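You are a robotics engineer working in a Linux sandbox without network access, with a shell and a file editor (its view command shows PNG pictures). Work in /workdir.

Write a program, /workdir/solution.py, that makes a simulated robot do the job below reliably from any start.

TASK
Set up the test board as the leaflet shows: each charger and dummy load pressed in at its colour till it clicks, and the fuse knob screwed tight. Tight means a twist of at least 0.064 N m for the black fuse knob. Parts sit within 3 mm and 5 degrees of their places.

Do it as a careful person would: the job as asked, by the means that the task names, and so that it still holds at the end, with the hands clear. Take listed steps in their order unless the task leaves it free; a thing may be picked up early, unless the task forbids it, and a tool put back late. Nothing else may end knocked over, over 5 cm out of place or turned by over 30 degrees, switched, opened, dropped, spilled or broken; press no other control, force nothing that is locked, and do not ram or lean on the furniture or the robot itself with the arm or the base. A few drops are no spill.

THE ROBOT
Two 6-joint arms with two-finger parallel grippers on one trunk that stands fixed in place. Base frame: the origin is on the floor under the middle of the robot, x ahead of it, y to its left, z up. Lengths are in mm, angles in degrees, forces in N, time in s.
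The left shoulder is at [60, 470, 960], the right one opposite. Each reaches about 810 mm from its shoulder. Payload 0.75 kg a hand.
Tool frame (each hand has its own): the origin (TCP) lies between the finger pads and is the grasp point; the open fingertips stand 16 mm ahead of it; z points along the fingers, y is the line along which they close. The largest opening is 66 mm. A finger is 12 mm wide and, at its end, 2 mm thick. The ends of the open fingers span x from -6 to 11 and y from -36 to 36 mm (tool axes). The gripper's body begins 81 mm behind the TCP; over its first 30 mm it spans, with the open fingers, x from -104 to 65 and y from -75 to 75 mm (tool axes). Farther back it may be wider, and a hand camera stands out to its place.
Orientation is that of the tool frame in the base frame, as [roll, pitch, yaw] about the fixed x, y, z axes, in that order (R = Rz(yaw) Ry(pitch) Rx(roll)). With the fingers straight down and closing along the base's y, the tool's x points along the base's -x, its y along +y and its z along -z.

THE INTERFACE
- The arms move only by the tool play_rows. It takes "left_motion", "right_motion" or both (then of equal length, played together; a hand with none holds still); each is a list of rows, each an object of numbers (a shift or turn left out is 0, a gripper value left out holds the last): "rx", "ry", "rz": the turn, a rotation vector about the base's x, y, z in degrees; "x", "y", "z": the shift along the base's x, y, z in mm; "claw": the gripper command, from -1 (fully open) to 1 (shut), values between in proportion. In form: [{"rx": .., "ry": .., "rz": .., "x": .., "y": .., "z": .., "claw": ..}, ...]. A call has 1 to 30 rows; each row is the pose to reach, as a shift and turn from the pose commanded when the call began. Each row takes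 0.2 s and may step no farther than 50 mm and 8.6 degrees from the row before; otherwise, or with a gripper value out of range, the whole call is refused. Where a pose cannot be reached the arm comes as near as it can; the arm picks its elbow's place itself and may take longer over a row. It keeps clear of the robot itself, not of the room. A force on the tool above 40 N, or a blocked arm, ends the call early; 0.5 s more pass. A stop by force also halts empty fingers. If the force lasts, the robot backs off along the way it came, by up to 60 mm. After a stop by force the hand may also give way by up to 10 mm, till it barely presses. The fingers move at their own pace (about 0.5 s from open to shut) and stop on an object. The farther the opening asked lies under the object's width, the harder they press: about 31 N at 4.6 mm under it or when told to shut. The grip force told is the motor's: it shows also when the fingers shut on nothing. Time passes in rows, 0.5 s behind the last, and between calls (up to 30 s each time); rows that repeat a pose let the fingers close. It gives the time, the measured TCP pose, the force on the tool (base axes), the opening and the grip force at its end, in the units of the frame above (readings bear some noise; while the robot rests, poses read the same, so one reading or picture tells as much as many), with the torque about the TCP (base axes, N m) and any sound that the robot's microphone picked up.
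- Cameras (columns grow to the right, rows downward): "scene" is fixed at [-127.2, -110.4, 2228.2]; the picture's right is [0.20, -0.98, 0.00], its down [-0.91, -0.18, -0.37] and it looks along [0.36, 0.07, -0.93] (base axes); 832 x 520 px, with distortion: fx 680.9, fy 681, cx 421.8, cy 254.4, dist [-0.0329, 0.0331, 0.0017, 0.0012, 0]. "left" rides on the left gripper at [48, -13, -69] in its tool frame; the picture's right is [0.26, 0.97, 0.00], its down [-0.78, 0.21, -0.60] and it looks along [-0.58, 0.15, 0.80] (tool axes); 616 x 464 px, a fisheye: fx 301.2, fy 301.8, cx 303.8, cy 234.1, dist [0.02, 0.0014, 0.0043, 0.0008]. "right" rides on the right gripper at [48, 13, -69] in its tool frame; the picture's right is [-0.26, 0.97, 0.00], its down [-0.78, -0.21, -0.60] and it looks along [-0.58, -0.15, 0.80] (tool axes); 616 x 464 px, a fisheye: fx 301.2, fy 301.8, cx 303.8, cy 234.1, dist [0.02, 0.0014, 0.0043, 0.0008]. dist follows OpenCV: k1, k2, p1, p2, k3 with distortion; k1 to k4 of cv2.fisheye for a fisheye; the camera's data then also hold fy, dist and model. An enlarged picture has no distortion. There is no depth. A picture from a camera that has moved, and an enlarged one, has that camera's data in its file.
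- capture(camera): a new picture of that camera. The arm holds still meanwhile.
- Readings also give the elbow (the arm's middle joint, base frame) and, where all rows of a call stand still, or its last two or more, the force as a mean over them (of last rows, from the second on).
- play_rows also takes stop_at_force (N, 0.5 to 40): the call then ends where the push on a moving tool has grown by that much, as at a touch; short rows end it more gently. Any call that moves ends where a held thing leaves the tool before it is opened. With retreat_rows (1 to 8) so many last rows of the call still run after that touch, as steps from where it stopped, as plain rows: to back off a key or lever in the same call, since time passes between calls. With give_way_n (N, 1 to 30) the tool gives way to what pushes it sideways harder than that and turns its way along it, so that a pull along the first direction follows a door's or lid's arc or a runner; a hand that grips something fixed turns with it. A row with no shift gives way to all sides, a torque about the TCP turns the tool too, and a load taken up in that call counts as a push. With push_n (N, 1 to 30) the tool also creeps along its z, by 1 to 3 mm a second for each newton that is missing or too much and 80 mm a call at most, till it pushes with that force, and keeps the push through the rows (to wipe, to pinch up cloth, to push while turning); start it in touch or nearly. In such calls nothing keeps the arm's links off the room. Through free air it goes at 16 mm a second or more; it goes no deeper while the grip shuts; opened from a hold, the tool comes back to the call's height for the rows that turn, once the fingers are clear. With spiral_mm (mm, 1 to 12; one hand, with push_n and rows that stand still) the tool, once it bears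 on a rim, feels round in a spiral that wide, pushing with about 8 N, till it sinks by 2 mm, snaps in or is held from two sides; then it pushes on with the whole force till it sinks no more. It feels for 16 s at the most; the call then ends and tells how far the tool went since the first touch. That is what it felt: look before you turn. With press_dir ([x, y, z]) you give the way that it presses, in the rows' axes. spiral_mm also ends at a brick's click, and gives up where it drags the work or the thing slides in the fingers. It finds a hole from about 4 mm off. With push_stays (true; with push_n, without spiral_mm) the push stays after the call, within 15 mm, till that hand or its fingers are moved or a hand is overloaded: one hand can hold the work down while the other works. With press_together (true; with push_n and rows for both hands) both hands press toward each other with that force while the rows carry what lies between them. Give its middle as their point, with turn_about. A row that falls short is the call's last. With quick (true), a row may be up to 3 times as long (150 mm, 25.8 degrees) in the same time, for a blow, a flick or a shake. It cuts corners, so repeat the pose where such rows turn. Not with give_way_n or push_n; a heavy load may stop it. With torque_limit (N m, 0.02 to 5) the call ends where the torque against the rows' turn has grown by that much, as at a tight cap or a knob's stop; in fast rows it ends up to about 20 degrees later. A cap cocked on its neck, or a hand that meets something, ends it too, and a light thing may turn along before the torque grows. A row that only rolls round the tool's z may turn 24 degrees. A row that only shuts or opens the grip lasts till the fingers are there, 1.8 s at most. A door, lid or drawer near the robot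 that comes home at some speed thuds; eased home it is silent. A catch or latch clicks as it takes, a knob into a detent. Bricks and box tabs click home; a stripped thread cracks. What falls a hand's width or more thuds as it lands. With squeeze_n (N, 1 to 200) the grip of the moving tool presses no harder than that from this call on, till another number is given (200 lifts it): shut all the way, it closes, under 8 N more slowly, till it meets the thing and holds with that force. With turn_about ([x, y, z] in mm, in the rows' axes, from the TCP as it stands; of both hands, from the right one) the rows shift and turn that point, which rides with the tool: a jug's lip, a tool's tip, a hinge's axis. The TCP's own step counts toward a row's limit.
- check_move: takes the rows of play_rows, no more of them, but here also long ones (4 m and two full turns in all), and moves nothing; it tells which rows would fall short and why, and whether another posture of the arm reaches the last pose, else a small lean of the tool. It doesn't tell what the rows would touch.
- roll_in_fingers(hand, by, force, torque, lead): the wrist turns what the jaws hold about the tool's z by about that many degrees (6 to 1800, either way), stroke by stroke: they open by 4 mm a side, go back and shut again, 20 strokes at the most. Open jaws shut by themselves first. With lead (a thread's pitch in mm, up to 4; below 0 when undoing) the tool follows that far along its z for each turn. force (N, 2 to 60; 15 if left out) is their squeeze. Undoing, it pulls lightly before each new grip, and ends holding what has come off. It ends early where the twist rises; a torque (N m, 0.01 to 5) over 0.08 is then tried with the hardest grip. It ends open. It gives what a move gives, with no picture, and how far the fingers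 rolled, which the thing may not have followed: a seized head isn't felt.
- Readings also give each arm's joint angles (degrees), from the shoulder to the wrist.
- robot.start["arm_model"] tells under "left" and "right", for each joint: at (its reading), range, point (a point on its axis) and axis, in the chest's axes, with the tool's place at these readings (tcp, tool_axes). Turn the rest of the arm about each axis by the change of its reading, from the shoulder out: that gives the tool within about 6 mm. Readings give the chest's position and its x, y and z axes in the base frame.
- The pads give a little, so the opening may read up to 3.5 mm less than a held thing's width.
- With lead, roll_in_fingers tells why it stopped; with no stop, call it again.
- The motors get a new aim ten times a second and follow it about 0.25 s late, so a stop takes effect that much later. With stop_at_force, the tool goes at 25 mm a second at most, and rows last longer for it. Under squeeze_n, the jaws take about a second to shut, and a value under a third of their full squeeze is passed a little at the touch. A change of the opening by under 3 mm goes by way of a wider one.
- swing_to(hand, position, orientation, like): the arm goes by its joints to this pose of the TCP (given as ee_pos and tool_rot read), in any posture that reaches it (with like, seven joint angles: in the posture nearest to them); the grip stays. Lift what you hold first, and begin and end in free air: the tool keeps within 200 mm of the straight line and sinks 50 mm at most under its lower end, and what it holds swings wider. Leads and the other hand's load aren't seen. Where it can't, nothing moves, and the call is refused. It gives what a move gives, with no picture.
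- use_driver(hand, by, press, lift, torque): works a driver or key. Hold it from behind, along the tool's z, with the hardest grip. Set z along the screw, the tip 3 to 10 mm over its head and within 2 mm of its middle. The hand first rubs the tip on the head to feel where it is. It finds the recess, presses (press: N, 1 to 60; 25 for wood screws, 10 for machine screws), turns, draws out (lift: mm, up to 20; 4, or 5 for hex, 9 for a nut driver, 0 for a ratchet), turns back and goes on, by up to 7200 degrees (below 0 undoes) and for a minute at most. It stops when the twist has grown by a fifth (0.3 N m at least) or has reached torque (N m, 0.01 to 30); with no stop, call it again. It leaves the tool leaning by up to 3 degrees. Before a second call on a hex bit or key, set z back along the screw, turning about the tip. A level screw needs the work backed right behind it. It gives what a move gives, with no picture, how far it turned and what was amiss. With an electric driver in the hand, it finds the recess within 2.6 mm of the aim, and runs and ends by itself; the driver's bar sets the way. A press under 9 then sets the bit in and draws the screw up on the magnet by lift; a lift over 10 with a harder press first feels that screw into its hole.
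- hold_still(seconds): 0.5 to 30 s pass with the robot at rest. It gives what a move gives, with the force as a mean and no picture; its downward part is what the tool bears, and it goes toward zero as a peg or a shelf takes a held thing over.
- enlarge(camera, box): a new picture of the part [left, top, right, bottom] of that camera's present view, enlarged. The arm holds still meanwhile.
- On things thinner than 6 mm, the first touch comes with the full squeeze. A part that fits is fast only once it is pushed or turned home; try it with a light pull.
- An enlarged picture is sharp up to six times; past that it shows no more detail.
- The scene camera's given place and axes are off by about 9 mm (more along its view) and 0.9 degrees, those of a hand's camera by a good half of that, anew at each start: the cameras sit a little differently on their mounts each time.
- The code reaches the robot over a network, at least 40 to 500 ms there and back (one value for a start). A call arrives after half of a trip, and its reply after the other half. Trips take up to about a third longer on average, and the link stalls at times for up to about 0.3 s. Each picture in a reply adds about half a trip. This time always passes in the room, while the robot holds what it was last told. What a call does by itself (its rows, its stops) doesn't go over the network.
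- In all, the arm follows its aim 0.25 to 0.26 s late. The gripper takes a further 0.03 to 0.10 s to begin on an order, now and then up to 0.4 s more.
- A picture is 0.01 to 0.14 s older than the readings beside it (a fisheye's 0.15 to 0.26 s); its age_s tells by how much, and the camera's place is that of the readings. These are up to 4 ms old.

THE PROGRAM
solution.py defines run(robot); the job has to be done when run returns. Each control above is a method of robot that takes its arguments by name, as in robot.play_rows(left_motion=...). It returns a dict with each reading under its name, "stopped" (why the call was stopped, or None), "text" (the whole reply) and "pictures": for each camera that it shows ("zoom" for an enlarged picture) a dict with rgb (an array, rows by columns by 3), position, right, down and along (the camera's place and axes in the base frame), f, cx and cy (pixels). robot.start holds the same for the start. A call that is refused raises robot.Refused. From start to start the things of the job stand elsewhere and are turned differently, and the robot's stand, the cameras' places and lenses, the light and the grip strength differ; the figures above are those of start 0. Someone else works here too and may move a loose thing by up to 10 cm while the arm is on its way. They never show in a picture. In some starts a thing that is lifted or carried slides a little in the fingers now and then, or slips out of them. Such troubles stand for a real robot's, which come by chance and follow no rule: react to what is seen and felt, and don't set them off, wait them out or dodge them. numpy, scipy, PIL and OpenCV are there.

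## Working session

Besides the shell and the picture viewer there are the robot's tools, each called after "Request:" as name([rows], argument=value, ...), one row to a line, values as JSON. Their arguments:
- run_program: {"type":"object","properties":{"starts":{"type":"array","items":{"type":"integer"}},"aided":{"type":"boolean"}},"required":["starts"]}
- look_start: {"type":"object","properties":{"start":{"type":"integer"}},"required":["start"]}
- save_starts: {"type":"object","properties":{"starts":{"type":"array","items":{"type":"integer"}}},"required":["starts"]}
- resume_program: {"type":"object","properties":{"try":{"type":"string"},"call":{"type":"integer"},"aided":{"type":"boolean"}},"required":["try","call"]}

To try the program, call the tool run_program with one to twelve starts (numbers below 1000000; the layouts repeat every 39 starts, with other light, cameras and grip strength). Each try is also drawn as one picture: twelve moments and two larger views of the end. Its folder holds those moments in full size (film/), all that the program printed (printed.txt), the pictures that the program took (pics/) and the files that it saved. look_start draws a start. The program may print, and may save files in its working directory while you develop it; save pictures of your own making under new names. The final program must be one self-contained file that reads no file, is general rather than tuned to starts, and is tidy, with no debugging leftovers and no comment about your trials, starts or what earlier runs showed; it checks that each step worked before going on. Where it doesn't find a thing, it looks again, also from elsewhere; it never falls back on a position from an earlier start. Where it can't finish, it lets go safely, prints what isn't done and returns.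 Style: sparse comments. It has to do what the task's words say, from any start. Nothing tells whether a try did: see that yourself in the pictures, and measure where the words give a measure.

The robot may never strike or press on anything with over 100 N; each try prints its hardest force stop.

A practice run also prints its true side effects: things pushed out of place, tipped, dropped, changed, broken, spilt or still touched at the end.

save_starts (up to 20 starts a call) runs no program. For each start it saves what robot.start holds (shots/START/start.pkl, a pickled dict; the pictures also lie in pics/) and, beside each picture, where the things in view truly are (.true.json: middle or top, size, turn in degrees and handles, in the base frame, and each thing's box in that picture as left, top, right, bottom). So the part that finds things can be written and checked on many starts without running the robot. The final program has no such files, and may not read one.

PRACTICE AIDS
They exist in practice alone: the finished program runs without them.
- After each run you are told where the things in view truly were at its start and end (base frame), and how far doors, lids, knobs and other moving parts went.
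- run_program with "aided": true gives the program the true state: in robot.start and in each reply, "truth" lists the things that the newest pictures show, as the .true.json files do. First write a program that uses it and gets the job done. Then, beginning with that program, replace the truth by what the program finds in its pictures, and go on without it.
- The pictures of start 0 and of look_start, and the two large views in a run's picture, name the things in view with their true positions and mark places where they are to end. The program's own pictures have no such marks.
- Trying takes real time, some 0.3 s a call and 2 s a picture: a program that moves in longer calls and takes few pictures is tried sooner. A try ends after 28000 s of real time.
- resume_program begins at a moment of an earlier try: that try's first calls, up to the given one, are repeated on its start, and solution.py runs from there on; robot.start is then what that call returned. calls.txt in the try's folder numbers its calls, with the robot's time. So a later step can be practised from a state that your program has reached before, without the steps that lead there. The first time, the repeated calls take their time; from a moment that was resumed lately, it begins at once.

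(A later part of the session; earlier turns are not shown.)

```bash
cd /workdir/dev; cat src/a_geom.py src/b_view.py src/c_arm.py
```

```text
"""Sets up the charger test board: chargers first, then dummy loads, then the fuse knob."""
import copy
import itertools
from dataclasses import dataclass

import cv2
import numpy as np
from scipy import ndimage
from scipy.optimize import least_squares
from scipy.spatial.transform import Rotation

X, Y, Z = np.eye(3)
TABLE = 750.0
COLOURS = ("red", "white", "blue", "yellow", "green")
SIDES = {"left": 1, "right": -1}


class Trouble(Exception):
    """A step did not work and may be tried again."""


# ---------------------------------------------------------------- geometry

def rot(vector):
    return Rotation.from_rotvec(np.radians(vector)).as_matrix()


def rotvec(R):
    return np.degrees(Rotation.from_matrix(R).as_rotvec())


def pose(p=(0, 0, 0), R=np.eye(3)):
    T = np.eye(4)
    T[:3, :3], T[:3, 3] = R, p
    return T


def flat_pose(x, y, z, yaw):
    return pose((x, y, z), rot(Z * yaw))


def inv(T):
    return pose(-T[:3, :3].T @ T[:3, 3], T[:3, :3].T)


def apply(T, points):
    return np.asarray(points, float) @ T[:3, :3].T + T[:3, 3]


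def shifted(T, shift):
    return pose(T[:3, 3] + shift, T[:3, :3])


def turned(T, vector, about):
    R = rot(vector)
    return pose(about + R @ (T[:3, 3] - about), R @ T[:3, :3])


def norm(v):
    return np.linalg.norm(v, axis=-1)


def unit(v):
    return v / np.maximum(norm(v), 1e-9)[..., None]


def heading(v):
    return np.degrees(np.arctan2(v[..., 1], v[..., 0]))


def wrap(angle):
    return (angle + 180) % 360 - 180


def angle_between(a, b):
    return np.degrees(np.arccos(np.clip(unit(a) @ unit(b), -1, 1)))


def turn_onto(a, b):
    """The smallest rotation vector that takes direction a to b."""
    return unit(np.cross(a, b)) * angle_between(a, b)


def gap(A, B):
    """Distance and angle between two poses."""
    return norm(A[:3, 3] - B[:3, 3]), 2 * np.degrees(np.arcsin(min(np.linalg.norm(A[:3, :3] - B[:3, :3]) / 8 ** 0.5, 1)))


def corners(low, high):
    return np.array(list(itertools.product(*zip(low, high))), float)


# ---------------------------------------------------------------- pictures and edge fitting

class View:
    """A picture with its camera; T takes camera coordinates to the base frame."""

    def __init__(self, picture, T=None, white=None):
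        self.rgb = np.ascontiguousarray(picture["rgb"])
        self.size = np.array(self.rgb.shape[1::-1])
        self.f = np.array([picture["f"], picture.get("fy", picture["f"])], float)
        self.centre = np.array([picture["cx"], picture["cy"]], float)
        self.dist = None if picture.get("dist") is None else np.array(picture["dist"])
        self.fisheye = picture.get("model") == "fisheye"
        axes = np.array([picture["right"], picture["down"], picture["along"]]).T
        self.T = pose(picture["position"], Rotation.from_matrix(axes).as_matrix()) if T is None else T
        self.white, self.blurred, self.masks = white, {}, None
        self.hidden = np.zeros(self.rgb.shape[:2], np.uint8)

    @property
    def eye(self):
        return self.T[:3, 3]

    def project(self, points):
        c = (np.asarray(points, float) - self.eye) @ self.T[:3, :3]
        xy = c[..., :2] / np.maximum(c[..., 2:], 1.0)
        if self.dist is not None:
            k, r = self.dist, np.maximum(norm(xy), 1e-9)[..., None]
            if self.fisheye:
                t = np.arctan(r)
                xy = xy / r * t * (1 + k[0] * t ** 2 + k[1] * t ** 4 + k[2] * t ** 6 + k[3] * t ** 8)
            else:
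                r = np.minimum(r, 1.2)
                xy = xy * (1 + k[0] * r ** 2 + k[1] * r ** 4 + 2 * (xy @ k[[3, 2]])[..., None]) + r ** 2 * k[[3, 2]]
        return xy * self.f + self.centre

    def ray(self, pixel):
        """The direction of a pixel of an enlarged picture."""
        return unit(self.T[:3, :3] @ np.append((np.asarray(pixel) - self.centre) / self.f, 1))

    def on_level(self, pixel, z):
        ray = self.ray(pixel)
        return self.eye + ray * (z - self.eye[2]) / ray[2]

    def scale(self, point):
        """Pixels per millimetre at a point."""
        return self.f[0] / max((point - self.eye) @ self.T[:3, 2], 10)

    @property
    def bench_scale(self):
        return self.scale(self.on_level(self.size / 2, TABLE))

    def inside(self, pixels, margin=2):
        return np.all((pixels >= margin) & (pixels <= self.size - 1 - margin), axis=-1)

    def image(self, sigma):
        if sigma not in self.blurred:
            self.blurred[sigma] = cv2.GaussianBlur(self.rgb.astype(np.float32), (0, 0), sigma)
        return self.blurred[sigma]

    def material(self, name):
        if self.masks is None:
            self.masks = colour_maps(self.image(1.0), self.white)
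        return self.masks[name]

    def stencil(self, name):
        """The same view, showing nothing but one material."""
        other = copy.copy(self)
        other.rgb, other.blurred = np.dstack([cv2.medianBlur(self.material(name) * np.uint8(100), 3)] * 3), {}
        return other

    def unhidden(self):
        other = copy.copy(self)
        other.hidden = np.zeros_like(self.hidden)
        return other

    def outline(self, points):
        return cv2.convexHull(np.clip(self.project(points), -3e4, 3e4).astype(np.float32))[:, 0]

    def mask(self, points):
        """The pixels covered by the convex hull of the points."""
        out, points = np.zeros_like(self.hidden), points[(points - self.eye) @ self.T[:3, 2] > 4]
        if len(points) > 2:
            cv2.fillConvexPoly(out, np.round(self.outline(points) * 8).astype(np.int32), 1, shift=3)
        return out

    def hide(self, points, grow=3):
        self.hidden = self.hidden | cv2.dilate(self.mask(points), disc(grow))

    def free(self, pixels):
        index = np.clip(np.round(pixels).astype(int), 0, self.size - 1)
        return self.inside(pixels) & (self.hidden[index[..., 1], index[..., 0]] == 0)


def disc(radius):
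    steps = np.arange(-int(radius), int(radius) + 1)
    return (np.hypot(*np.meshgrid(steps, steps)) <= radius + 0.45).astype(np.uint8)


def sample(image, pixels):
    pixels = np.asarray(pixels, np.float32)
    return cv2.remap(image, pixels[..., 0], pixels[..., 1], cv2.INTER_LINEAR, borderMode=cv2.BORDER_REPLICATE)


# An edge is an array of rows: point, tangent, sense, group. Seen from outside, the sense is
# +1 where the left of the tangent is brighter, -1 where it is darker, and 0 where either may be.

def edge(points, tangents, sense=0, group=0):
    points = np.asarray(points, float)
    rest = np.broadcast_to([sense, group], (len(points), 2))
    return np.hstack([points, unit(np.broadcast_to(tangents, points.shape).astype(float)), rest])


def line(a, b, step, sense=0, group=0):
    a, b = np.array(a, float), np.array(b, float)
    n = max(2, int(norm(b - a) / step))
    return edge(a + (np.arange(n)[:, None] + 0.5) / n * (b - a), b - a, sense, group)


def circle(centre, radius, n, sense=0, group=0):
    t = np.arange(n) * 2 * np.pi / n
    out = np.stack([np.cos(t), np.sin(t), 0 * t], 1)
    return edge(np.array(centre) + radius * out, np.cross(Z, out), sense, group)


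def rectangle(centre, half, corner, step, sense=0, group=0):
    ends = np.array(centre) + np.array([(-1, -1, 0), (1, -1, 0), (1, 1, 0), (-1, 1, 0)]) * (*half, 0)
    return np.vstack([line(a + unit(b - a) * corner, b - unit(b - a) * corner, step, sense, group)
                      for a, b in zip(ends, np.roll(ends, -1, 0))])


def measure(view, edges, T, reach):
    """Looks across each edge point for the nearest strong step in the picture."""
    points = apply(T, edges[:, :3])
    pixels = view.project(points)
    along = view.project(points + 0.1 * edges[:, 3:6] @ T[:3, :3].T) - pixels
    normals = unit(along)[:, ::-1] * (1, -1)
    seen = view.free(pixels) & (norm(along) > 1e-3) & ((points - view.eye) @ view.T[:3, 2] > 10)
    edges, pixels, normals, along = edges[seen], pixels[seen], normals[seen], unit(along[seen])
    if len(edges) < 3:
        return edges[:0], pixels[:0], normals[:0], np.zeros(0)
    offsets = np.arange(-np.ceil(reach) - 2, np.ceil(reach) + 3)
    across = pixels[:, None] + offsets[:, None] * normals[:, None]
    image = view.image(0.8 if reach < 6 else 1.5)
    profile = sum(sample(image, across + k * along[:, None]) for k in (-1.5, 0, 1.5)) / 3
    step = (profile[:, 2:] - profile[:, :-2]) / 2
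    size = norm(step)
    size = np.where(edges[:, 6:7] * step.sum(2) < 0, 0, size) * view.free(across[:, 1:-1])
    offsets = offsets[1:-1]
    peaks = (size[:, 1:-1] >= size[:, :-2]) & (size[:, 1:-1] > size[:, 2:])
    merit = peaks * np.sqrt(size[:, 1:-1]) * np.exp(-0.5 * (offsets[1:-1] / reach) ** 2)
    i, k = np.arange(len(edges)), merit.argmax(1) + 1
    before, top, after = size[i, k - 1], size[i, k], size[i, k + 1]
    offset = offsets[k] + np.clip(0.5 * (before - after) / np.minimum(before - 2 * top + after, -1e-6), -1, 1)
    strength = np.where(merit.max(1) > 0, top, 0)
    return edges, pixels + offset[:, None] * normals, normals, strength


class Fit:
    """A pose found in pictures, with the share of edge points that agree with it."""

    def __init__(self, T, hits):
        self.T, self.hits = T, hits
        self.count = int(hits.sum())
        self.share = self.count / max(len(hits), 1)

    def merit(self):
        return self.count * self.share

    def support(self):
        return 1.5 * self.count - 0.5 * len(self.hits)


def fit_edges(views, model, T, reaches=(12, 8, 5, 3, 2, 2), sigma=(20, 20, 20, 10, 10, 10), prior=None, axes=np.eye(3)):
    """Moves the model's pose till its edges lie on those of the pictures.

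    model(eye) gives the edges seen from a point of the model's frame. sigma tells how far the pose
    may differ from the prior, as shifts along and turns about the given axes."""
    prior = T if prior is None else prior
    basis = np.kron(np.eye(2), axes.T) / np.array(sigma, float)[:, None]
    for reach in reaches:
        found = [measure(v, model(apply(inv(T), v.eye)), T, reach) for v in views]
        strength = np.concatenate([m[3] for m in found])
        trust = np.clip((strength - 0.8) / 3, 0, 1)
        if len(trust) < 6:
            return Fit(T, np.zeros(1, bool))
        for width in (1.2, 0.8, 0.6):
            J, miss = [], []
            for view, (edges, targets, normals, _) in zip(views, found):
                points = apply(T, edges[:, :3])
                pixels = view.project(points)
                slope = np.stack([((view.project(points + 0.05 * a) - pixels) * normals).sum(1) for a in np.eye(3)], 1) / 0.05
                J.append(np.hstack([slope, np.radians(np.cross(points - T[:3, 3], slope))]))
                miss.append(((targets - pixels) * normals).sum(1))
            J, miss = np.vstack(J), np.concatenate(miss)
            weight = trust * np.clip(1 - (miss / (width * reach + 0.4)) ** 2, 0, 1) ** 2 / (0.7 + 0.3 * reach) ** 2
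            back = np.r_[prior[:3, 3] - T[:3, 3], rotvec(prior[:3, :3] @ T[:3, :3].T)]
            H = J.T @ (J * weight[:, None]) + basis.T @ basis
            step = np.linalg.solve(H, J.T @ (weight * miss) + basis.T @ basis @ back)
            T = pose(T[:3, 3] + step[:3], rot(step[3:]) @ T[:3, :3])
    return Fit(T, (np.abs(miss - J @ step) < 1.3) & (trust > 0.15))


# ---------------------------------------------------------------- arms

UPPER, FORE, HAND = np.array([60.0, 0, 300]), 300.0, 199.7
JOINT_LOW = np.array([-170, -95, 24, -160, 14, -168.0])
JOINT_HIGH = np.array([170, 69, 151, 160, 118, 168.0])
FRICTION = np.array([0.22, 0.65, 0.42, 0.13, 0.1, 0.28])     # lag of a moving joint, degrees
SAG = np.array([0, -1.0, -0.55, 0, 0, 0])
STIFFNESS = np.array([80, 200, 200, 60, 80, 17.0])          # N m per radian
PACE = np.array([0.21, 0.21, 0.21, 0.15, 0.15, 0.13])        # rows per degree
PARKED = np.array([0.0, -40, 122, 0, 98, 0])
OPEN = 66.0
ZOOM_FIELD = np.array([255.0, 195])                         # how far from a picture's centre zooms reach
PAD = np.array([4.0, 0, 11])                                # middle of the pads' touch, in the tool's frame


def shoulder(side):
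    return np.array([60.0, 470 * SIDES[side], 959.9])


def spin(axis, angle):
    """Rotation matrices about y (axis 1) or z (axis 2) for any array of angles."""
    angle = np.radians(angle)
    i, j = (2, 0) if axis == 1 else (0, 1)
    R = np.zeros(np.shape(angle) + (3, 3))
    R[..., axis, axis] = 1
    R[..., i, i] = R[..., j, j] = np.cos(angle)
    R[..., j, i], R[..., i, j] = np.sin(angle), -np.sin(angle)
    return R


def chain(side, q):
    """Elbow, wrist and tool pose for joint angles (last axis)."""
    q = np.moveaxis(np.asarray(q, float), -1, 0)
    waist = spin(2, q[0])
    elbow = shoulder(side) + waist @ spin(1, q[1]) @ UPPER
    fore = waist @ spin(1, q[1] + q[2])
    wrist = elbow + FORE * fore[..., 2]
    T = np.zeros(q.shape[1:] + (4, 4))
    T[..., :3, :3] = fore @ spin(2, q[3]) @ spin(1, q[4]) @ spin(2, q[5])
    T[..., :3, 3], T[..., 3, 3] = wrist + HAND * T[..., :3, 2], 1
    return elbow, wrist, T


def forward(side, q):
    return chain(side, q)[2]


def inverse(side, T):
    """Joint angles (elbow up, wrist bent forward) for tool poses; a stretched elbow where out of reach."""
    w = T[..., :3, 3] - HAND * T[..., :3, 2] - shoulder(side)
    a, d, lean = norm(UPPER), norm(w), np.degrees(np.arctan2(UPPER[0], UPPER[2]))
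    bend = np.arccos(np.clip((d ** 2 - a ** 2 - FORE ** 2) / (2 * a * FORE), -1, 1))
    upper = np.arctan2(norm(w[..., :2]), w[..., 2]) - np.arctan2(FORE * np.sin(bend), a + FORE * np.cos(bend))
    q = [heading(w), np.degrees(upper) - lean, np.degrees(bend) + lean]
    M = np.swapaxes(spin(2, q[0]) @ spin(1, q[1] + q[2]), -1, -2) @ T[..., :3, :3]
    q += [heading(M[..., :, 2]), np.degrees(np.arccos(np.clip(M[..., 2, 2], -1, 1))),
          np.degrees(np.arctan2(M[..., 2, 1], -M[..., 2, 0]))]
    return np.stack(q, -1)


def tool_axes(yaw, tilt=0.0, roll=0.0):
    """Fingers down, leaning by tilt toward the heading yaw, then rolled about their own axis."""
    return spin(2, yaw) @ spin(1, 180 - np.asarray(tilt, float)) @ spin(2, roll)


# Sections of a finger (z, then the extent in x and in y) and boxes around the rest of the hand, in the tool's frame.
FINGER = np.array([(16.5, -1, 11, 0, 2.5), (-33, -18, 18, 3, 20), (-48, -26, 30, 5, 27), (-81, -25, 26, 6, 29)])
HAND_BOXES = [((-26, -79, -104), (26, 79, -77)), ((36, -28, -94), (70, 28, -62)), ((-109, -26, -151), (-30, 26, -104)),
              ((-40, -45, -170), (45, 45, -104)), ((-38, -38, -240), (38, 38, -170))]


def shell(low, high, step):
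    """Points on the surface of a box."""
    points = np.array(list(itertools.product(*(np.linspace(a, b, int(np.ceil((b - a) / step)) + 1) for a, b in zip(low, high)))))
    return points[np.any(np.isclose(points, low) | np.isclose(points, high), 1)]


def finger_points():
    points = []
    for z in np.r_[16.5:-20:-4, -26:-82:-7.5]:
        x0, x1, y0, y1 = (np.interp(-z, -FINGER[:, 0], column) for column in FINGER.T[1:])
        points.append(np.insert(shell((x0, y0), (x1, y1), 6 if z > -20 else 13), 2, z, 1))
    return np.vstack(points)


FINGER_POINTS = finger_points()
BODY_POINTS = np.vstack([shell(low, high, 18 if high[2] > -80 else 28) for low, high in HAND_BOXES])


def hand_points(width):
    finger = FINGER_POINTS + Y * width / 2
    return np.vstack([finger, finger * (1, -1, 1), BODY_POINTS])


class Arm:
    """One arm, with what has been learned about its base, joint offsets, camera mount and friction."""

    def __init__(self, robot, side):
        self.robot, self.side = robot, side
        self.offset, self.mount, self.stand = np.zeros(6), np.eye(4), np.eye(4)
        self.sag, self.friction = SAG.copy(), FRICTION.copy()
        self.white, self.clicks, self.adrift = None, 0, True
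        self.part, self.held, self.span = None, None, 0.0
        self.read(robot.start)
        self.command = self.q.copy()
        self.lens = robot.start["pictures"][side]
        self.camera_place = inv(forward(side, self.q)) @ View(self.lens).T

    def read(self, reply):
        R = Rotation.from_euler("xyz", reply[self.side + "_tool_rot"], degrees=True).as_matrix()
        self.q = inverse(self.side, pose(reply[self.side + "_ee_pos"], R))
        self.posture = reply[self.side + "_joint angles"]
        self.force = np.array(reply[self.side + "_ft_force"])
        self.torque = np.array(reply[self.side + "_ft_torque"])
        self.width = reply[self.side + "_gripper_width"]

    def call(self, control, **arguments):
        try:
            reply = control(**arguments)
        except self.robot.Refused as refusal:
            raise Trouble("the robot refused: " + str(refusal)) from refusal
        if self.side + "_ee_pos" in reply:
            self.read(reply)
        heard = " ".join(row for row in reply["text"].splitlines() if row.startswith("heard"))
        self.clicks += heard.count("snap") - heard.count("pop")
        return reply

    def tool_at(self, q):
        return self.stand @ forward(self.side, q + self.offset)

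    @property
    def tool(self):
        return self.tool_at(self.q)

    @property
    def camera(self):
        return self.camera_place @ self.mount

    def joints(self, T):
        return inverse(self.side, inv(self.stand) @ T) - self.offset

    def jacobian(self, q, point):
        """Millimetres of a point that rides on the tool, and degrees of turn, per degree of each joint."""
        moves = self.tool_at(q + 1e-3 * np.eye(6)) @ inv(self.tool_at(q))
        return np.array([np.r_[apply(M, point) - point, rotvec(M[:3, :3])] for M in moves]).T / 1e-3

    def slack(self, T):
        """Roughly in degrees, how far tool poses keep from the limits of joints and reach, from the trunk and from the shelf."""
        q = self.joints(T)
        reach = norm(T[..., :3, 3] - HAND * T[..., :3, 2] - shoulder(self.side))
        elbow = SIDES[self.side] * norm(UPPER) * np.sin(np.radians(q[..., 1] + 11.3)) * np.sin(np.radians(q[..., 0]))
        limits = [np.minimum(q - JOINT_LOW, JOINT_HIGH - q).min(-1), (603 - reach) / 2, (T[..., 0, 3] - 240) / 2, (95 - elbow) / 3]
        return np.min(limits, 0)

    def play(self, commands, width=None, **options):
        """Plays joint commands as rows, with one opening for all or one for each; returns why the robot stopped, if it did."""
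        path, last = [], self.command
        for q, opening in zip(commands, np.broadcast_to(width, len(commands))):
            probes = forward(self.side, np.linspace(last, q, 5))
            rows = 4 * (np.array([gap(*probes[k:k + 2]) for k in range(4)]) / (46, 8)).max()
            rows = abs(q[5] - last[5]) / 22 if np.array_equal(q[:5], last[:5]) else max(rows, np.abs(q - last).max() / 9)
            path += [(step, opening) for step in np.linspace(last, q, int(rows) + 2)[1:]]
            last = q
        for k in range(0, len(path), 30):
            start, rows = forward(self.side, self.command), []
            for q, opening in path[k:k + 30]:
                T = forward(self.side, q)
                values = np.r_[T[:3, 3] - start[:3, 3], rotvec(T[:3, :3] @ start[:3, :3].T)]
                rows.append(dict(zip(("x", "y", "z", "rx", "ry", "rz"), values.round(4).tolist())))
                if opening is not None:
                    rows[-1]["claw"] = float(np.clip(1 - 2 * opening / OPEN, -1, 1))
            reply = self.call(self.robot.play_rows, **{self.side + "_motion": rows}, **options)
            stopped = reply["stopped"] or next((name for name in reply if "out of reach" in name), None)
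            if stopped:
                trace('SHORT', [row for row in reply["text"].splitlines() if "out of reach" in row])
                self.command, self.adrift = self.q + self.lead(self.q), True
                return stopped
            self.command = q
        return None

    def anchor(self):
        """Makes the robot's commanded pose a known one, which it isn't at the start or after a stop; only for free air."""
        command = self.q + self.lead(self.q)
        T = forward(self.side, command)
        angles = Rotation.from_matrix(T[:3, :3]).as_euler("xyz", degrees=True)
        self.call(self.robot.swing_to, hand=self.side, position=T[:3, 3].tolist(), orientation=angles.tolist(), like=list(self.posture))
        self.command, self.adrift = command, False

    def lead(self, q, way=0):
        """How far the command must be ahead of joints that move that way; the shoulder's grows with its load."""
        out = norm((chain(self.side, q)[1] - shoulder(self.side))[:2]) / 400 - 1
        return self.sag + way * self.friction + np.array([0, 0.68, 0, 0, 0, 0]) * out * (0.55 * way - 1)

    def follow(self, path, learn=True, width=None, **options):
        """Moves along joint positions, leading each joint by its sag and friction."""
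        commands, start, last, way = [], self.q, self.q, np.zeros(6)
        for q in path:
            way = np.where(np.abs(q - last) > 0.02, np.sign(q - last), way)
            commands.append(q + self.lead(q, way))
            last = q
        stopped = self.play(commands + commands[-1:], width, **options)
        if learn and not self.adrift:
            error = np.clip(self.command - self.q - self.lead(self.q, way), -1, 1) * np.abs(way)
            self.sag = np.clip(self.sag + (0.45 if np.abs(self.q - start).max() > 4 else 0.25) * error, SAG - 1.1, SAG + 1.1)
            self.friction = np.clip(self.friction + 0.07 * error * way, 0.5 * FRICTION, 1.7 * FRICTION)
        return stopped

    def straight(self, T, step=20.0, start=None):
        """Joint positions along the straight line to a pose."""
        start = self.tool if start is None else start
        distance, angle = gap(start, T)
        turn = rotvec(T[:3, :3] @ start[:3, :3].T)
        parts = np.linspace(0, 1, int(max(distance / step, angle / (0.3 * step))) + 2)[1:]
        return self.joints(np.array([pose(start[:3, 3] + t * (T[:3, 3] - start[:3, 3]), rot(t * turn) @ start[:3, :3])
                                     for t in parts]))

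    def move(self, T, step=20.0, **options):
        path = self.straight(T, step)
        if np.abs(np.diff(np.vstack([self.q, path]), axis=0)).max() > 40 or path[:, 2].min() < 13:
            raise Trouble("the arm cannot follow that line")
        self.go(path, **options)

    def lift(self, **options):
        """Raises the hand straight up, slowly at first."""
        self.go(self.joints(np.array([shifted(self.tool, Z * rise) for rise in (4, 9, 15, 22, 30, 42, 55)])), **options)

    def go(self, path, **options):
        stopped = self.follow(path, **options)
        if stopped:
            raise Trouble("the arm was stopped: " + stopped)

    def settle(self, T, point=PAD, within=(1.0, 1.5), angle=1.5, tries=8, glide=Z):
        """Corrects in small steps, each with few joints, till the tool's point is where the pose puts it.

        within gives the tolerances across the direction glide and in height."""
        weights = np.diag(1 / np.r_[within[0], within, [angle] * 3])
        weights[:2, 2] = -glide[:2] / glide[2] / within[0]
        for attempt in range(tries + 1):
            now = self.tool
            miss = weights @ np.r_[apply(T, point) - apply(now, point), rotvec(T[:3, :3] @ now[:3, :3].T)]
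            worst = max(norm(miss[:2]), abs(miss[2]), norm(miss[3:]))
            if worst < 1 + 0.06 * attempt or attempt == tries:
                return worst
            J = weights @ self.jacobian(self.q, apply(now, point))
            options = []
            for used in itertools.product((0, 1), repeat=6):
                step = np.linalg.lstsq(J * used, miss, rcond=None)[0]
                options.append((norm(miss - J @ step) ** 2 + 0.1 ** 2 * ((J * used) ** 2).sum(), step))
            self.go([self.q + min(options[1:], key=lambda option: option[0])[1]])

    def strain(self, force, point, q=None):
        """How far the joints' commands must lead for a point of the tool to push with that force."""
        slopes = self.jacobian(self.q if q is None else q, point)[:3]
        return np.degrees(np.degrees(slopes).T @ force / 1000 / STIFFNESS)

    def grip(self, width, **options):
        self.play([self.command] * 2, width, **options)

    def relax(self):
        """Takes the strain out of the joints, but for a light push down."""
        easy = self.q + self.lead(self.q) + self.strain(-Z * 3, apply(self.tool, PAD))
        self.play(list(np.linspace(self.command, easy, int(np.abs(easy - self.command).max() / 1.5) + 2)[1:]) + [easy] * 2)

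    def let_go(self, opening):
        self.relax()
        self.grip(opening)
        self.lift()

    def outline(self, width):
        """Points on the hand and on what it holds, in the tool's frame."""
        points = hand_points(width)
        return points if self.part is None else np.vstack([points, apply(self.held, self.part.kind.shell)])

    def mask_hand(self, view, tool, width, grow):
        for sign in (-1, 1):
            finger = (FINGER_POINTS + Y * width / 2) * (1, sign, 1)
            for piece in (finger[finger[:, 2] > -34], finger[finger[:, 2] < -33]):
                view.hide(apply(tool, piece), grow)

    def sight(self, tools, points, width=OPEN):
        """The share of the points that the camera would see from each of the tool poses."""
        view = View(self.lens, self.camera)
        self.mask_hand(view, np.eye(4), width, 3)
        if self.part is not None:
            view.hide(apply(self.held, self.part.kind.hull))
        pixels = view.project((points - tools[:, None, :3, 3]) @ tools[:, :3, :3])
        return (view.free(pixels) & np.all(np.abs(pixels - view.centre) < ZOOM_FIELD, -1)).mean(1)

    def look(self, points):
        """An enlarged picture around the points."""
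        whole = View(self.lens, self.tool @ self.camera)
        pixels = np.clip(whole.project(points), whole.centre - ZOOM_FIELD, whole.centre + ZOOM_FIELD)
        half = np.clip(np.ptp(pixels, axis=0).max() / 2, 50, ZOOM_FIELD)
        slack = ZOOM_FIELD - half
        middle = np.clip((pixels.min(0) + pixels.max(0)) / 2, whole.centre - slack, whole.centre + slack)
        box = [int(v) for v in np.r_[middle - half, middle + half]]
        view = View(self.call(self.robot.enlarge, camera=self.side, box=box)["pictures"]["zoom"], white=self.white)
        view.arm, view.q, view.width, view.told = self, self.q, self.width, inv(forward(self.side, self.q)) @ view.T
        self.place(view)
        return view

    def place(self, view):
        """Gives a view its camera's place as it is known now, and hides the fingers in it."""
        tool = self.tool_at(view.q)
        view.T, view.hidden = tool @ view.told @ self.mount, np.zeros_like(view.hidden)
        self.mask_hand(view, tool, view.width, 4)
```

```bash
cd /workdir/dev; cat src/d_board.py src/e_parts.py
```

```text
# ---------------------------------------------------------------- colours

def tints(rgb):
    """Warmth, coolness and lightness as logarithms, so that shade changes only the last."""
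    logs = np.log(rgb + 3.0)
    return np.stack([logs[..., 0] - logs[..., 1], logs[..., 2] - logs[..., 1], logs[..., 1]], -1)


def guess_white(rgb):
    """How white would look in a picture, judged from the wood of the bench."""
    t = tints(rgb.reshape(-1, 3))
    wood = t[(t[:, 0] > 0.15) & (t[:, 0] < 0.6) & (t[:, 1] < -0.7) & (t[:, 2] > 3.3)]
    warm, _, light = np.median(wood, 0) if len(wood) > 1500 else (0.3, 0, 4.4)
    return np.array([warm - 0.45, 0.12, light + 0.55])


def colour_maps(rgb, white):
    """Masks of the materials on the bench."""
    warm, cool, light = np.moveaxis(tints(rgb) - (guess_white(rgb) if white is None else white), -1, 0)
    neutral = (np.abs(warm) < 0.3) & (cool > -0.16) & (cool < 0.35)
    return {"red": (warm > 0.8) & (cool > -0.6),
            "green": (warm < -0.12) & (cool < -0.25),
            "blue": (warm < 0.5) & (cool > np.where(warm < -0.25, 0.3, 0.4)),
            "yellow": (warm < 0.32) & (warm > -0.05) & (cool < -0.72),
            "white": neutral & (light > np.where(cool - warm < 0.16, -1.05, -0.4)),
            "grey": neutral & (cool - warm >= 0.16) & (light > -1.5) & (light <= -0.4),
            "black": (light < -1.15) & (np.abs(warm) < 0.35) & (cool > -0.4) & (cool < 0.4),
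            "bench": (warm >= 0.32) & (warm < 0.8) & (cool < -0.72),
            "block": (warm > 0.1) & (warm < 0.4) & (cool > -0.55) & (cool < -0.16) & (light > -1.3)}


class TopView:
    """A view laid flat on a level, as a grid over the base frame's x (rows) and y (columns)."""

    def __init__(self, view, z, low, high, cell):
        self.low, self.cell = np.array(low, float), cell
        x, y = np.meshgrid(*(np.arange(a, b, cell) for a, b in zip(low, high)), indexing="ij")
        self.points = np.stack([x, y, 0 * x + z], -1)
        pixels = view.project(self.points)
        self.seen = view.free(pixels) & ((self.points - view.eye) @ view.T[:3, 2] > 10)
        self.rgb = sample(view.image(0.6), pixels)
        self.maps = {name: m & self.seen for name, m in colour_maps(self.rgb, view.white).items()}

    def matches(self, paint, radius, yaws, keep):
        """The best places (x, y, yaw) for a flat pattern; paint(x, y) gives each material's weights."""
        n = int(radius / self.cell)
        x, y = np.meshgrid(*[np.arange(-n, n + 1) * self.cell] * 2, indexing="ij")
        scores = []
        for c, s in zip(np.cos(np.radians(yaws)), np.sin(np.radians(yaws))):
            pattern = paint(c * x + s * y, c * y - s * x)
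            scores.append(sum(cv2.filter2D(self.maps[name].astype(np.float32), -1, weights.astype(np.float32),
                                           borderType=cv2.BORDER_CONSTANT) for name, weights in pattern.items()))
        scores, found = np.array(scores), []
        for _ in range(keep):
            k, i, j = np.unravel_index(scores.argmax(), scores.shape)
            found.append((np.r_[self.points[i, j, :2], yaws[k]], scores[k, i, j]))
            m = int(25 / self.cell)
            scores[np.abs(wrap(yaws - yaws[k])) < 15, max(i - m, 0):i + m, max(j - m, 0):j + m] = -1
        return found


# ---------------------------------------------------------------- the board

BOARD_HALF, BOARD_TOP = np.array([189.8, 55.0]), TABLE + 45
SOCKETS = {colour: np.array([-150.0 + 60 * i, 10, 0]) for i, colour in enumerate(COLOURS)}
FUSE = np.array([153.0, 10, 0])
BOARD_BOX = corners((*-BOARD_HALF, -45), (*BOARD_HALF, 0))
BOARD_EDGES = np.vstack(
    [rectangle((0, 0, 0), BOARD_HALF, 3, 6), circle(FUSE - 0.1, 15.8, 30, -1) * (1, 1, 0, 1, 1, 1, 1, 1)]
    + [part for s in SOCKETS.values() for part in (
        rectangle(s - 0.11 * Y, (24.26, 20.3), 6, 3, 1), rectangle(s - 36.13 * Y, (24.49, 7.5), 2.5, 3),
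        circle(s - 9.5 * X, 3.15, 10, -1), circle(s + 9.5 * X, 3.15, 10, -1))])


def board_pose(place):
    place = np.asarray(place, float)
    T = np.zeros(place.shape[:-1] + (4, 4))
    T[..., :3, :3], T[..., :2, 3], T[..., 2:, 3] = spin(2, place[..., 2]), place[..., :2], (BOARD_TOP, 1)
    return T


def place_of(T):
    return np.r_[T[:2, 3], heading(T[:3, 0])]


def paint_board(x, y):
    pattern = {c: (np.abs(x - s[0]) < 24) & (np.abs(y + 26) < 7.5) for c, s in SOCKETS.items()}
    pattern["white"] = pattern["white"] | np.any([(np.abs(x - s[0]) < 24) & (np.abs(y - 10) < 20) for s in SOCKETS.values()], 0)
    pattern["grey"] = (np.abs(x) < BOARD_HALF[0]) & (np.abs(y) < BOARD_HALF[1]) & ~np.any(list(pattern.values()), 0)
    return {name: m / m.sum() * (0.25 if name in ("white", "grey") else 0.125) for name, m in pattern.items()}


def fit_board(view, T, rough=False, **options):
    reaches = (30, 20, 12, 8, 5, 3, 2, 2) if rough else (8, 5, 3, 2, 2)
    return fit_edges([view], lambda eye: BOARD_EDGES, T, reaches, **options)


def white_of(view, T):
    """How white looks in a view, taken from the plates of the sockets."""
    pixels = view.project(apply(T, np.vstack([rectangle(s, (21, 17), 3, 6)[:, :3] for s in SOCKETS.values()])))
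    return np.median(tints(sample(view.image(1.0), pixels[view.free(pixels)][None])[0]), 0)


def search_board(view, near=None, **options):
    """The best fit of the board anywhere on the bench, or around a place where it should be."""
    if near is None:
        top, yaws = TopView(view, BOARD_TOP, (100, -500), (950, 600), 4.0), np.arange(0, 360, 4.0)
    else:
        top, yaws = TopView(view, BOARD_TOP, near[:2] - 320, near[:2] + 320, 4.0), near[2] + np.arange(-42, 43, 3.0)
    fits = [fit_board(view, board_pose(place), True, **options) for place, _ in top.matches(paint_board, 200, yaws, 3)]
    return max(fits, key=Fit.merit)


def calibrate(arms, sightings, place):
    """Fits the arms' errors to sightings (view, board in the camera's frame); returns the board's place."""
    def misses(x):
        B, out = board_pose(place + x[:3]), [x[:3] / (20, 20, 1.2)]
        for arm, own in zip(arms, x[3:].reshape(-1, 14)):
            out.append(own / (2, 0.5, 0.5, 3, 3, 3, 5, 5, 5, 0.4, 0.4, 0.4, 0.6, 0.6))
            arm.offset, arm.mount = own[:6], pose(own[6:9], rot(own[9:12]))
            arm.stand = turned(np.eye(4), np.r_[own[12:], 0], shoulder(arm.side))
        for view, seen in sightings:
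            found = view.arm.tool_at(view.q) @ view.told @ view.arm.mount @ seen
            out.append(np.r_[(found[:3, 3] - B[:3, 3]) / 0.3, rotvec(found[:3, :3] @ B[:3, :3].T) / 0.1])
        return np.concatenate(out)
    best = least_squares(misses, np.zeros(3 + 14 * len(arms)), loss="soft_l1", f_scale=2.0).x
    misses(best)
    return place + best[:3]

# ---------------------------------------------------------------- the parts

OUTLINE, CREASE, STEM, PORT, FIN = range(5)


def with_sense(edges, eye, middle):
    """Marks on which side of each edge the middle of its solid lies."""
    edges[:, 6] = np.sign((np.cross(eye - edges[:, :3], edges[:, 3:6]) * (middle - edges[:, :3])).sum(1))
    return edges


def box_edges(eye, low, high, radius, step):
    """The edges of a rounded box that show from the eye."""
    middle, half = (np.array(high) + low) / 2, (np.array(high) - low) / 2
    found = [np.zeros((0, 8))]
    for k, a, b in itertools.product(range(3), (-1, 1), (-1, 1)):
        along, u, v = np.eye(3)[[k, k - 2, k - 1]] * [[1], [a], [b]]
        centre = middle + (u + v) * (half - radius)
        sight = eye - centre
        showing = [sight @ face > radius for face in (u, v)]
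        if any(showing):
            out = unit(u + v if all(showing) else u * (sight @ v) - v * (sight @ u))
            centre = centre + radius * out * np.sign(out @ (u + v))
            reach = along * (half[k] - radius - 0.5)
            found.append(line(centre - reach, centre + reach, step, 0, CREASE if all(showing) else OUTLINE))
    return with_sense(np.vstack(found), eye, middle)


def rod_edges(eye, foot, radius, length, step):
    """The two sides of an upright rod, and those parts of its rims that show from the eye."""
    side = unit(np.cross(Z, eye - foot))
    lean = min(radius / max(norm((eye - foot)[:2]), 1e-3), 1)
    found = [line(p + Z * 0.5, p + Z * (length - 0.5), step) for p in
             foot + radius * (np.outer((-1, 1), side) * np.sqrt(1 - lean ** 2) + np.cross(side, Z) * lean) if lean < 0.9]
    for end, facing in ((foot, eye[2] < foot[2]), (foot + Z * length, eye[2] > foot[2] + length)):
        rim = circle(end, radius, int(6.3 * radius / step))
        near = ((eye - rim[:, :3]) * (rim[:, :3] - end)).sum(1) > 0
        rim[:, 7] = np.where(near & facing, CREASE, OUTLINE)
        found.append(rim[facing | near])
    return with_sense(np.vstack(found), eye, foot + Z * length / 2)


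def behind_box(eye, points, low, high):
    rays = points - eye
    ends = (np.array([low, high])[:, None] - eye) / np.where(np.abs(rays) < 1e-9, 1e-9, rays)
    enter, leave = ends.min(0).max(1), ends.max(0).min(1)
    return (enter < leave) & (enter < 1) & (leave > 0)


class Kind:
    """The shape of a part. Its frame lies in the middle of the face that seats, with z up and x along the wider side."""

    def __init__(self, name, half, height, stem_half, stem):
        self.name, self.half, self.height, self.stem = name, np.array(half, float), height, stem
        self.low, self.high = np.r_[-self.half, 0], np.r_[self.half, height]
        self.middle, self.tip = Z * height / 2, -Z * stem
        self.body = corners(self.low, self.high)
        if name == "knob":
            self.body = np.vstack([circle(Z * z, half[0], 16)[:, :3] for z in (0, height)])
        self.areas = {"charger": (450, 6000), "load": (130, 1500), "knob": (250, 1400)}[name]
        self.stem_box = corners((-stem_half[0], -stem_half[1], -stem), (*stem_half, 0))
        self.hull = np.vstack([self.body, self.stem_box])
        self.shell = np.vstack([shell(self.low, self.high, 9), shell(*self.stem_box[[0, -1]], 9)])

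    def rests(self, level, holes, leaning):
        """The ways of resting on a level, each as (how likely it is, its poses)."""
        upright, lying = [0] if self.name == "knob" else range(0, 180, 15), range(0, 360, 15)
        ways = [(0, rot(X * 90), lying), (-0.04, rot(X * 180), upright), (0.04 if self.name == "knob" else -0.04, np.eye(3), upright)]
        ways += [(-0.01, rot(Y * 90), lying)] * (self.name != "knob") + [(-0.1, rot(X * tilt), lying) for tilt in (58, 74, 115) if leaning]
        ways = [(odds - 0.05 * holes, -(self.hull @ R[2]).min(), R, yaws) for odds, R, yaws in ways] + [(0.06, 0, np.eye(3), upright)] * holes
        return [(odds, [pose(Z * (level + rise), spin(2, yaw) @ R) for yaw in yaws]) for odds, rise, R, yaws in ways]

    def fins(self, eye):
        """The rims of a load's cooling fins, which are brighter than the gaps between them."""
        rims = np.vstack([rectangle(Z * (z + 0.7 * up), self.half, 1.5, 3.0, -up, FIN) for z in range(15, 32, 4) for up in (-1, 1)][1:])
        sight = unit(eye - rims[:, :3])
        return rims[((sight * np.cross(rims[:, 3:6], Z)).sum(1) > 0.3) & (rims[:, 6] * sight[:, 2] > -0.35)]

    def edges(self, eye, stem=True):
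        if self.name == "knob":
            body = rod_edges(eye, Z * 0.3, 12.9, self.height - 0.6, 1.5)
            extra = [rod_edges(eye, -8 * Z, 5, 8, 1.5), rod_edges(eye, self.tip, 2.5, self.stem - 8, 1.5)]
        elif self.name == "load":
            body = np.vstack([box_edges(eye, self.low, (*self.half, 12), 1.2, 1.0), box_edges(eye, (*-self.half, 34), self.high, 1.0, 1.0)])
            body = body[(body[:, 7] == OUTLINE) & ~behind_box(eye, body[:, :3], self.low + (0.5, 0.5, 13), self.high - 0.5)]
            body = np.vstack([body, self.fins(eye)])
            extra = [box_edges(eye, *self.stem_box[[0, -1]], 0.3, 1.2)]
        else:
            body = box_edges(eye, self.low, self.high, 0.3, 2.0)
            extra = [rod_edges(eye, X * x + self.tip, 2, self.stem, 1.8) for x in (-9.5, 9.5)]
            if eye[2] > self.height + 10:
                body = np.vstack([body, rectangle(Z * self.height, (6.6, 3.6), 2.5, 1.0, 0, PORT)])
        if not stem:
            return body
        extra = np.vstack(extra)
        extra[:, 7] = STEM
        return np.vstack([body, extra[~behind_box(eye, extra[:, :3], self.low - 0.3, self.high)]])

    def plain_edges(self, eye, stem):
        """The edges as they show against any background."""
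        edges = self.edges(eye, stem)
        edges[:, 6] *= edges[:, 7] == FIN
        return edges


CHARGER = Kind("charger", (18, 12), 44.0, (11.5, 2), 19.0)
LOAD = Kind("load", (11, 7), 38.0, (4.15, 1.25), 6.5)
KNOB = Kind("knob", (13, 13), 18.0, (3.5, 3.5), 19.0)


def painted(view, kind, T, origin, size, k):
    """The coloured surface of a part, drawn k times as large as in the view."""
    canvas = np.zeros((size, size), np.uint8)
    layers = [(kind.body, 1)]
    if kind is LOAD:
        layers = [(corners((*-kind.half, a), (*kind.half, b)), ink) for a, b, ink in ((0, 12, 1), (14, 34, 0), (34, 38, 1))]
        layers = layers if apply(inv(T), view.eye)[2] > 20 else layers[::-1]
    for points, ink in layers:
        cv2.fillConvexPoly(canvas, np.round((view.outline(apply(T, points)) - origin) * k * 8).astype(np.int32), ink, shift=3)
    return canvas


def align(view, part, guesses, span, level=True):
    """Slides each guessed pose over the patch of the part's colour; returns (score, pose), best first."""
    kind, found = part.kind, []
    anchor = apply(guesses[0], kind.middle)
    k, half = 1.3 / view.scale(anchor), int(1.3 * norm(kind.high - kind.middle)) + 10
    corner = view.project(anchor) - (half + int(1.3 * span)) / k
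    evidence = (2 * view.material(part.colour).astype(np.float32) - 1) * (view.hidden == 0)
    window = cv2.warpAffine(cv2.GaussianBlur(evidence, (0, 0), max(0.5 / k, 0.3)), np.c_[k * np.eye(2), -k * corner],
                            (2 * (half + int(1.3 * span)),) * 2)
    for T in guesses:
        middle = apply(T, kind.middle)
        inner = painted(view, kind, T, view.project(middle) - half / k, 2 * half, k)
        ring = cv2.dilate(inner, np.ones((9, 9), np.uint8)) - inner
        template = inner / max(inner.sum(), 1) * 0.6 - ring / max(ring.sum(), 1) * 0.4
        _, score, _, best = cv2.minMaxLoc(cv2.matchTemplate(window, template.astype(np.float32), cv2.TM_CCORR))
        ray = view.ray(corner + (np.array(best) + half) / k)
        normal = Z if level else ray
        found.append((score, shifted(T, view.eye + ray * ((middle - view.eye) @ normal) / (ray @ normal) - middle)))
    return sorted(found, key=lambda item: -item[0])


def fit_part(view, part, T, stem=True, **options):
    """Fits a part's outline to the patch of its colour, then all its edges to the picture."""
    def outline(eye):
        edges = part.kind.edges(eye, False)
        return edges[edges[:, 7] == OUTLINE]

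    def everything(eye):
        return part.kind.plain_edges(eye, stem)
    options.setdefault("prior", T)
    reaches = [r for r in (26, 17, 11, 7) if r < 2.5 * view.scale(T[:3, 3])]
    snug = fit_edges([view.stencil(part.colour)], outline, T, reaches + [5], **options).T
    return max(fit_edges([view], everything, snug, reaches[-2:] + [5, 3, 2, 2], **options),
               fit_edges([view], everything, T, reaches + [5, 3, 2, 2], **options), key=Fit.merit)


def fit_held(view, part, tool, held):
    """The pose of a part between the fingers: as it was taken, unless it has plainly slid or swung about their closing line."""
    view = view.unhidden()
    T, pad, y = tool @ held, apply(tool, PAD), tool[:3, 1]
    options = dict(axes=tool[:3, :3], prior=T)
    still = fit_part(view, part, T, sigma=(1, 0.7, 1, 0.5, 0.8, 0.5), **options)
    if still.share > 0.82 and gap(still.T, T)[1] < 3:
        return still
    ranked = align(view, part, [shifted(turned(T, y * swing, pad), tool[:3, 2] * slide)
                                for swing in (0, -8, 8, -16, 16, -26, 26) for slide in (0, -4, 4)], 10, False)
    moved = max((fit_part(view, part, guess, sigma=(6, 1.5, 6, 2, 12, 2), **options)
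                 for guess in [still.T] + [guess for _, guess in ranked[:4]]), key=Fit.support)
    return moved if moved.support() > still.support() + (0.06 + gap(moved.T, still.T)[1] / 130) * len(still.hits) else still


def recognise(view, part, pixel, levels):
    """The best (score, fit) for a part that shows around a pixel and rests on one of the levels."""
    kind, ways = part.kind, []
    close = view.scale(view.on_level(pixel, TABLE)) > 1.6
    for level, holes in levels:
        for odds, guesses in kind.rests(level, holes, close):
            middles = [apply(T, kind.middle) for T in guesses]
            spot = view.on_level(pixel, middles[0][2])
            score, T = align(view, part, [shifted(T, spot - m) for T, m in zip(guesses, middles)], 16)[0]
            ways.append((score + odds, odds, T, abs(T[2, 3] - level) < 1))
    ways.sort(key=lambda way: -way[0])
    found = [(0, None)]
    for score, odds, T, sunk in ways[:5 if close else 1]:
        if score > max(ways[0][0] - 0.22, 0.3):
            sigma = (10, 10, 0.7, 1, 1, 15) if np.abs(T[2, :3]).max() > 0.99 else (10, 10, 4, 6, 6, 15)
            for twin in [T] + [turned(T, Z * 180, apply(T, kind.middle))] * int(abs(T[2, 2]) < 0.1):
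                fit = fit_part(view, part, twin, not sunk, sigma=sigma)
                fit.sunk = sunk
                found.append((fit.share + align(view, part, [fit.T], 2)[0][0] + odds, fit))
    return max(found, key=lambda item: item[0])


class Part:
    """A thing to be mounted; T is where it was last seen, and seat where it belongs on the board."""

    def __init__(self, kind, colour):
        self.kind, self.colour, self.name = kind, colour, colour + " " + kind.name
        self.seat = pose(FUSE if kind is KNOB else SOCKETS[colour] + Z * CHARGER.height * (kind is LOAD))
        self.T, self.leads, self.failures = None, [], 0
        self.sure = self.sunk = self.held = self.done = False
```

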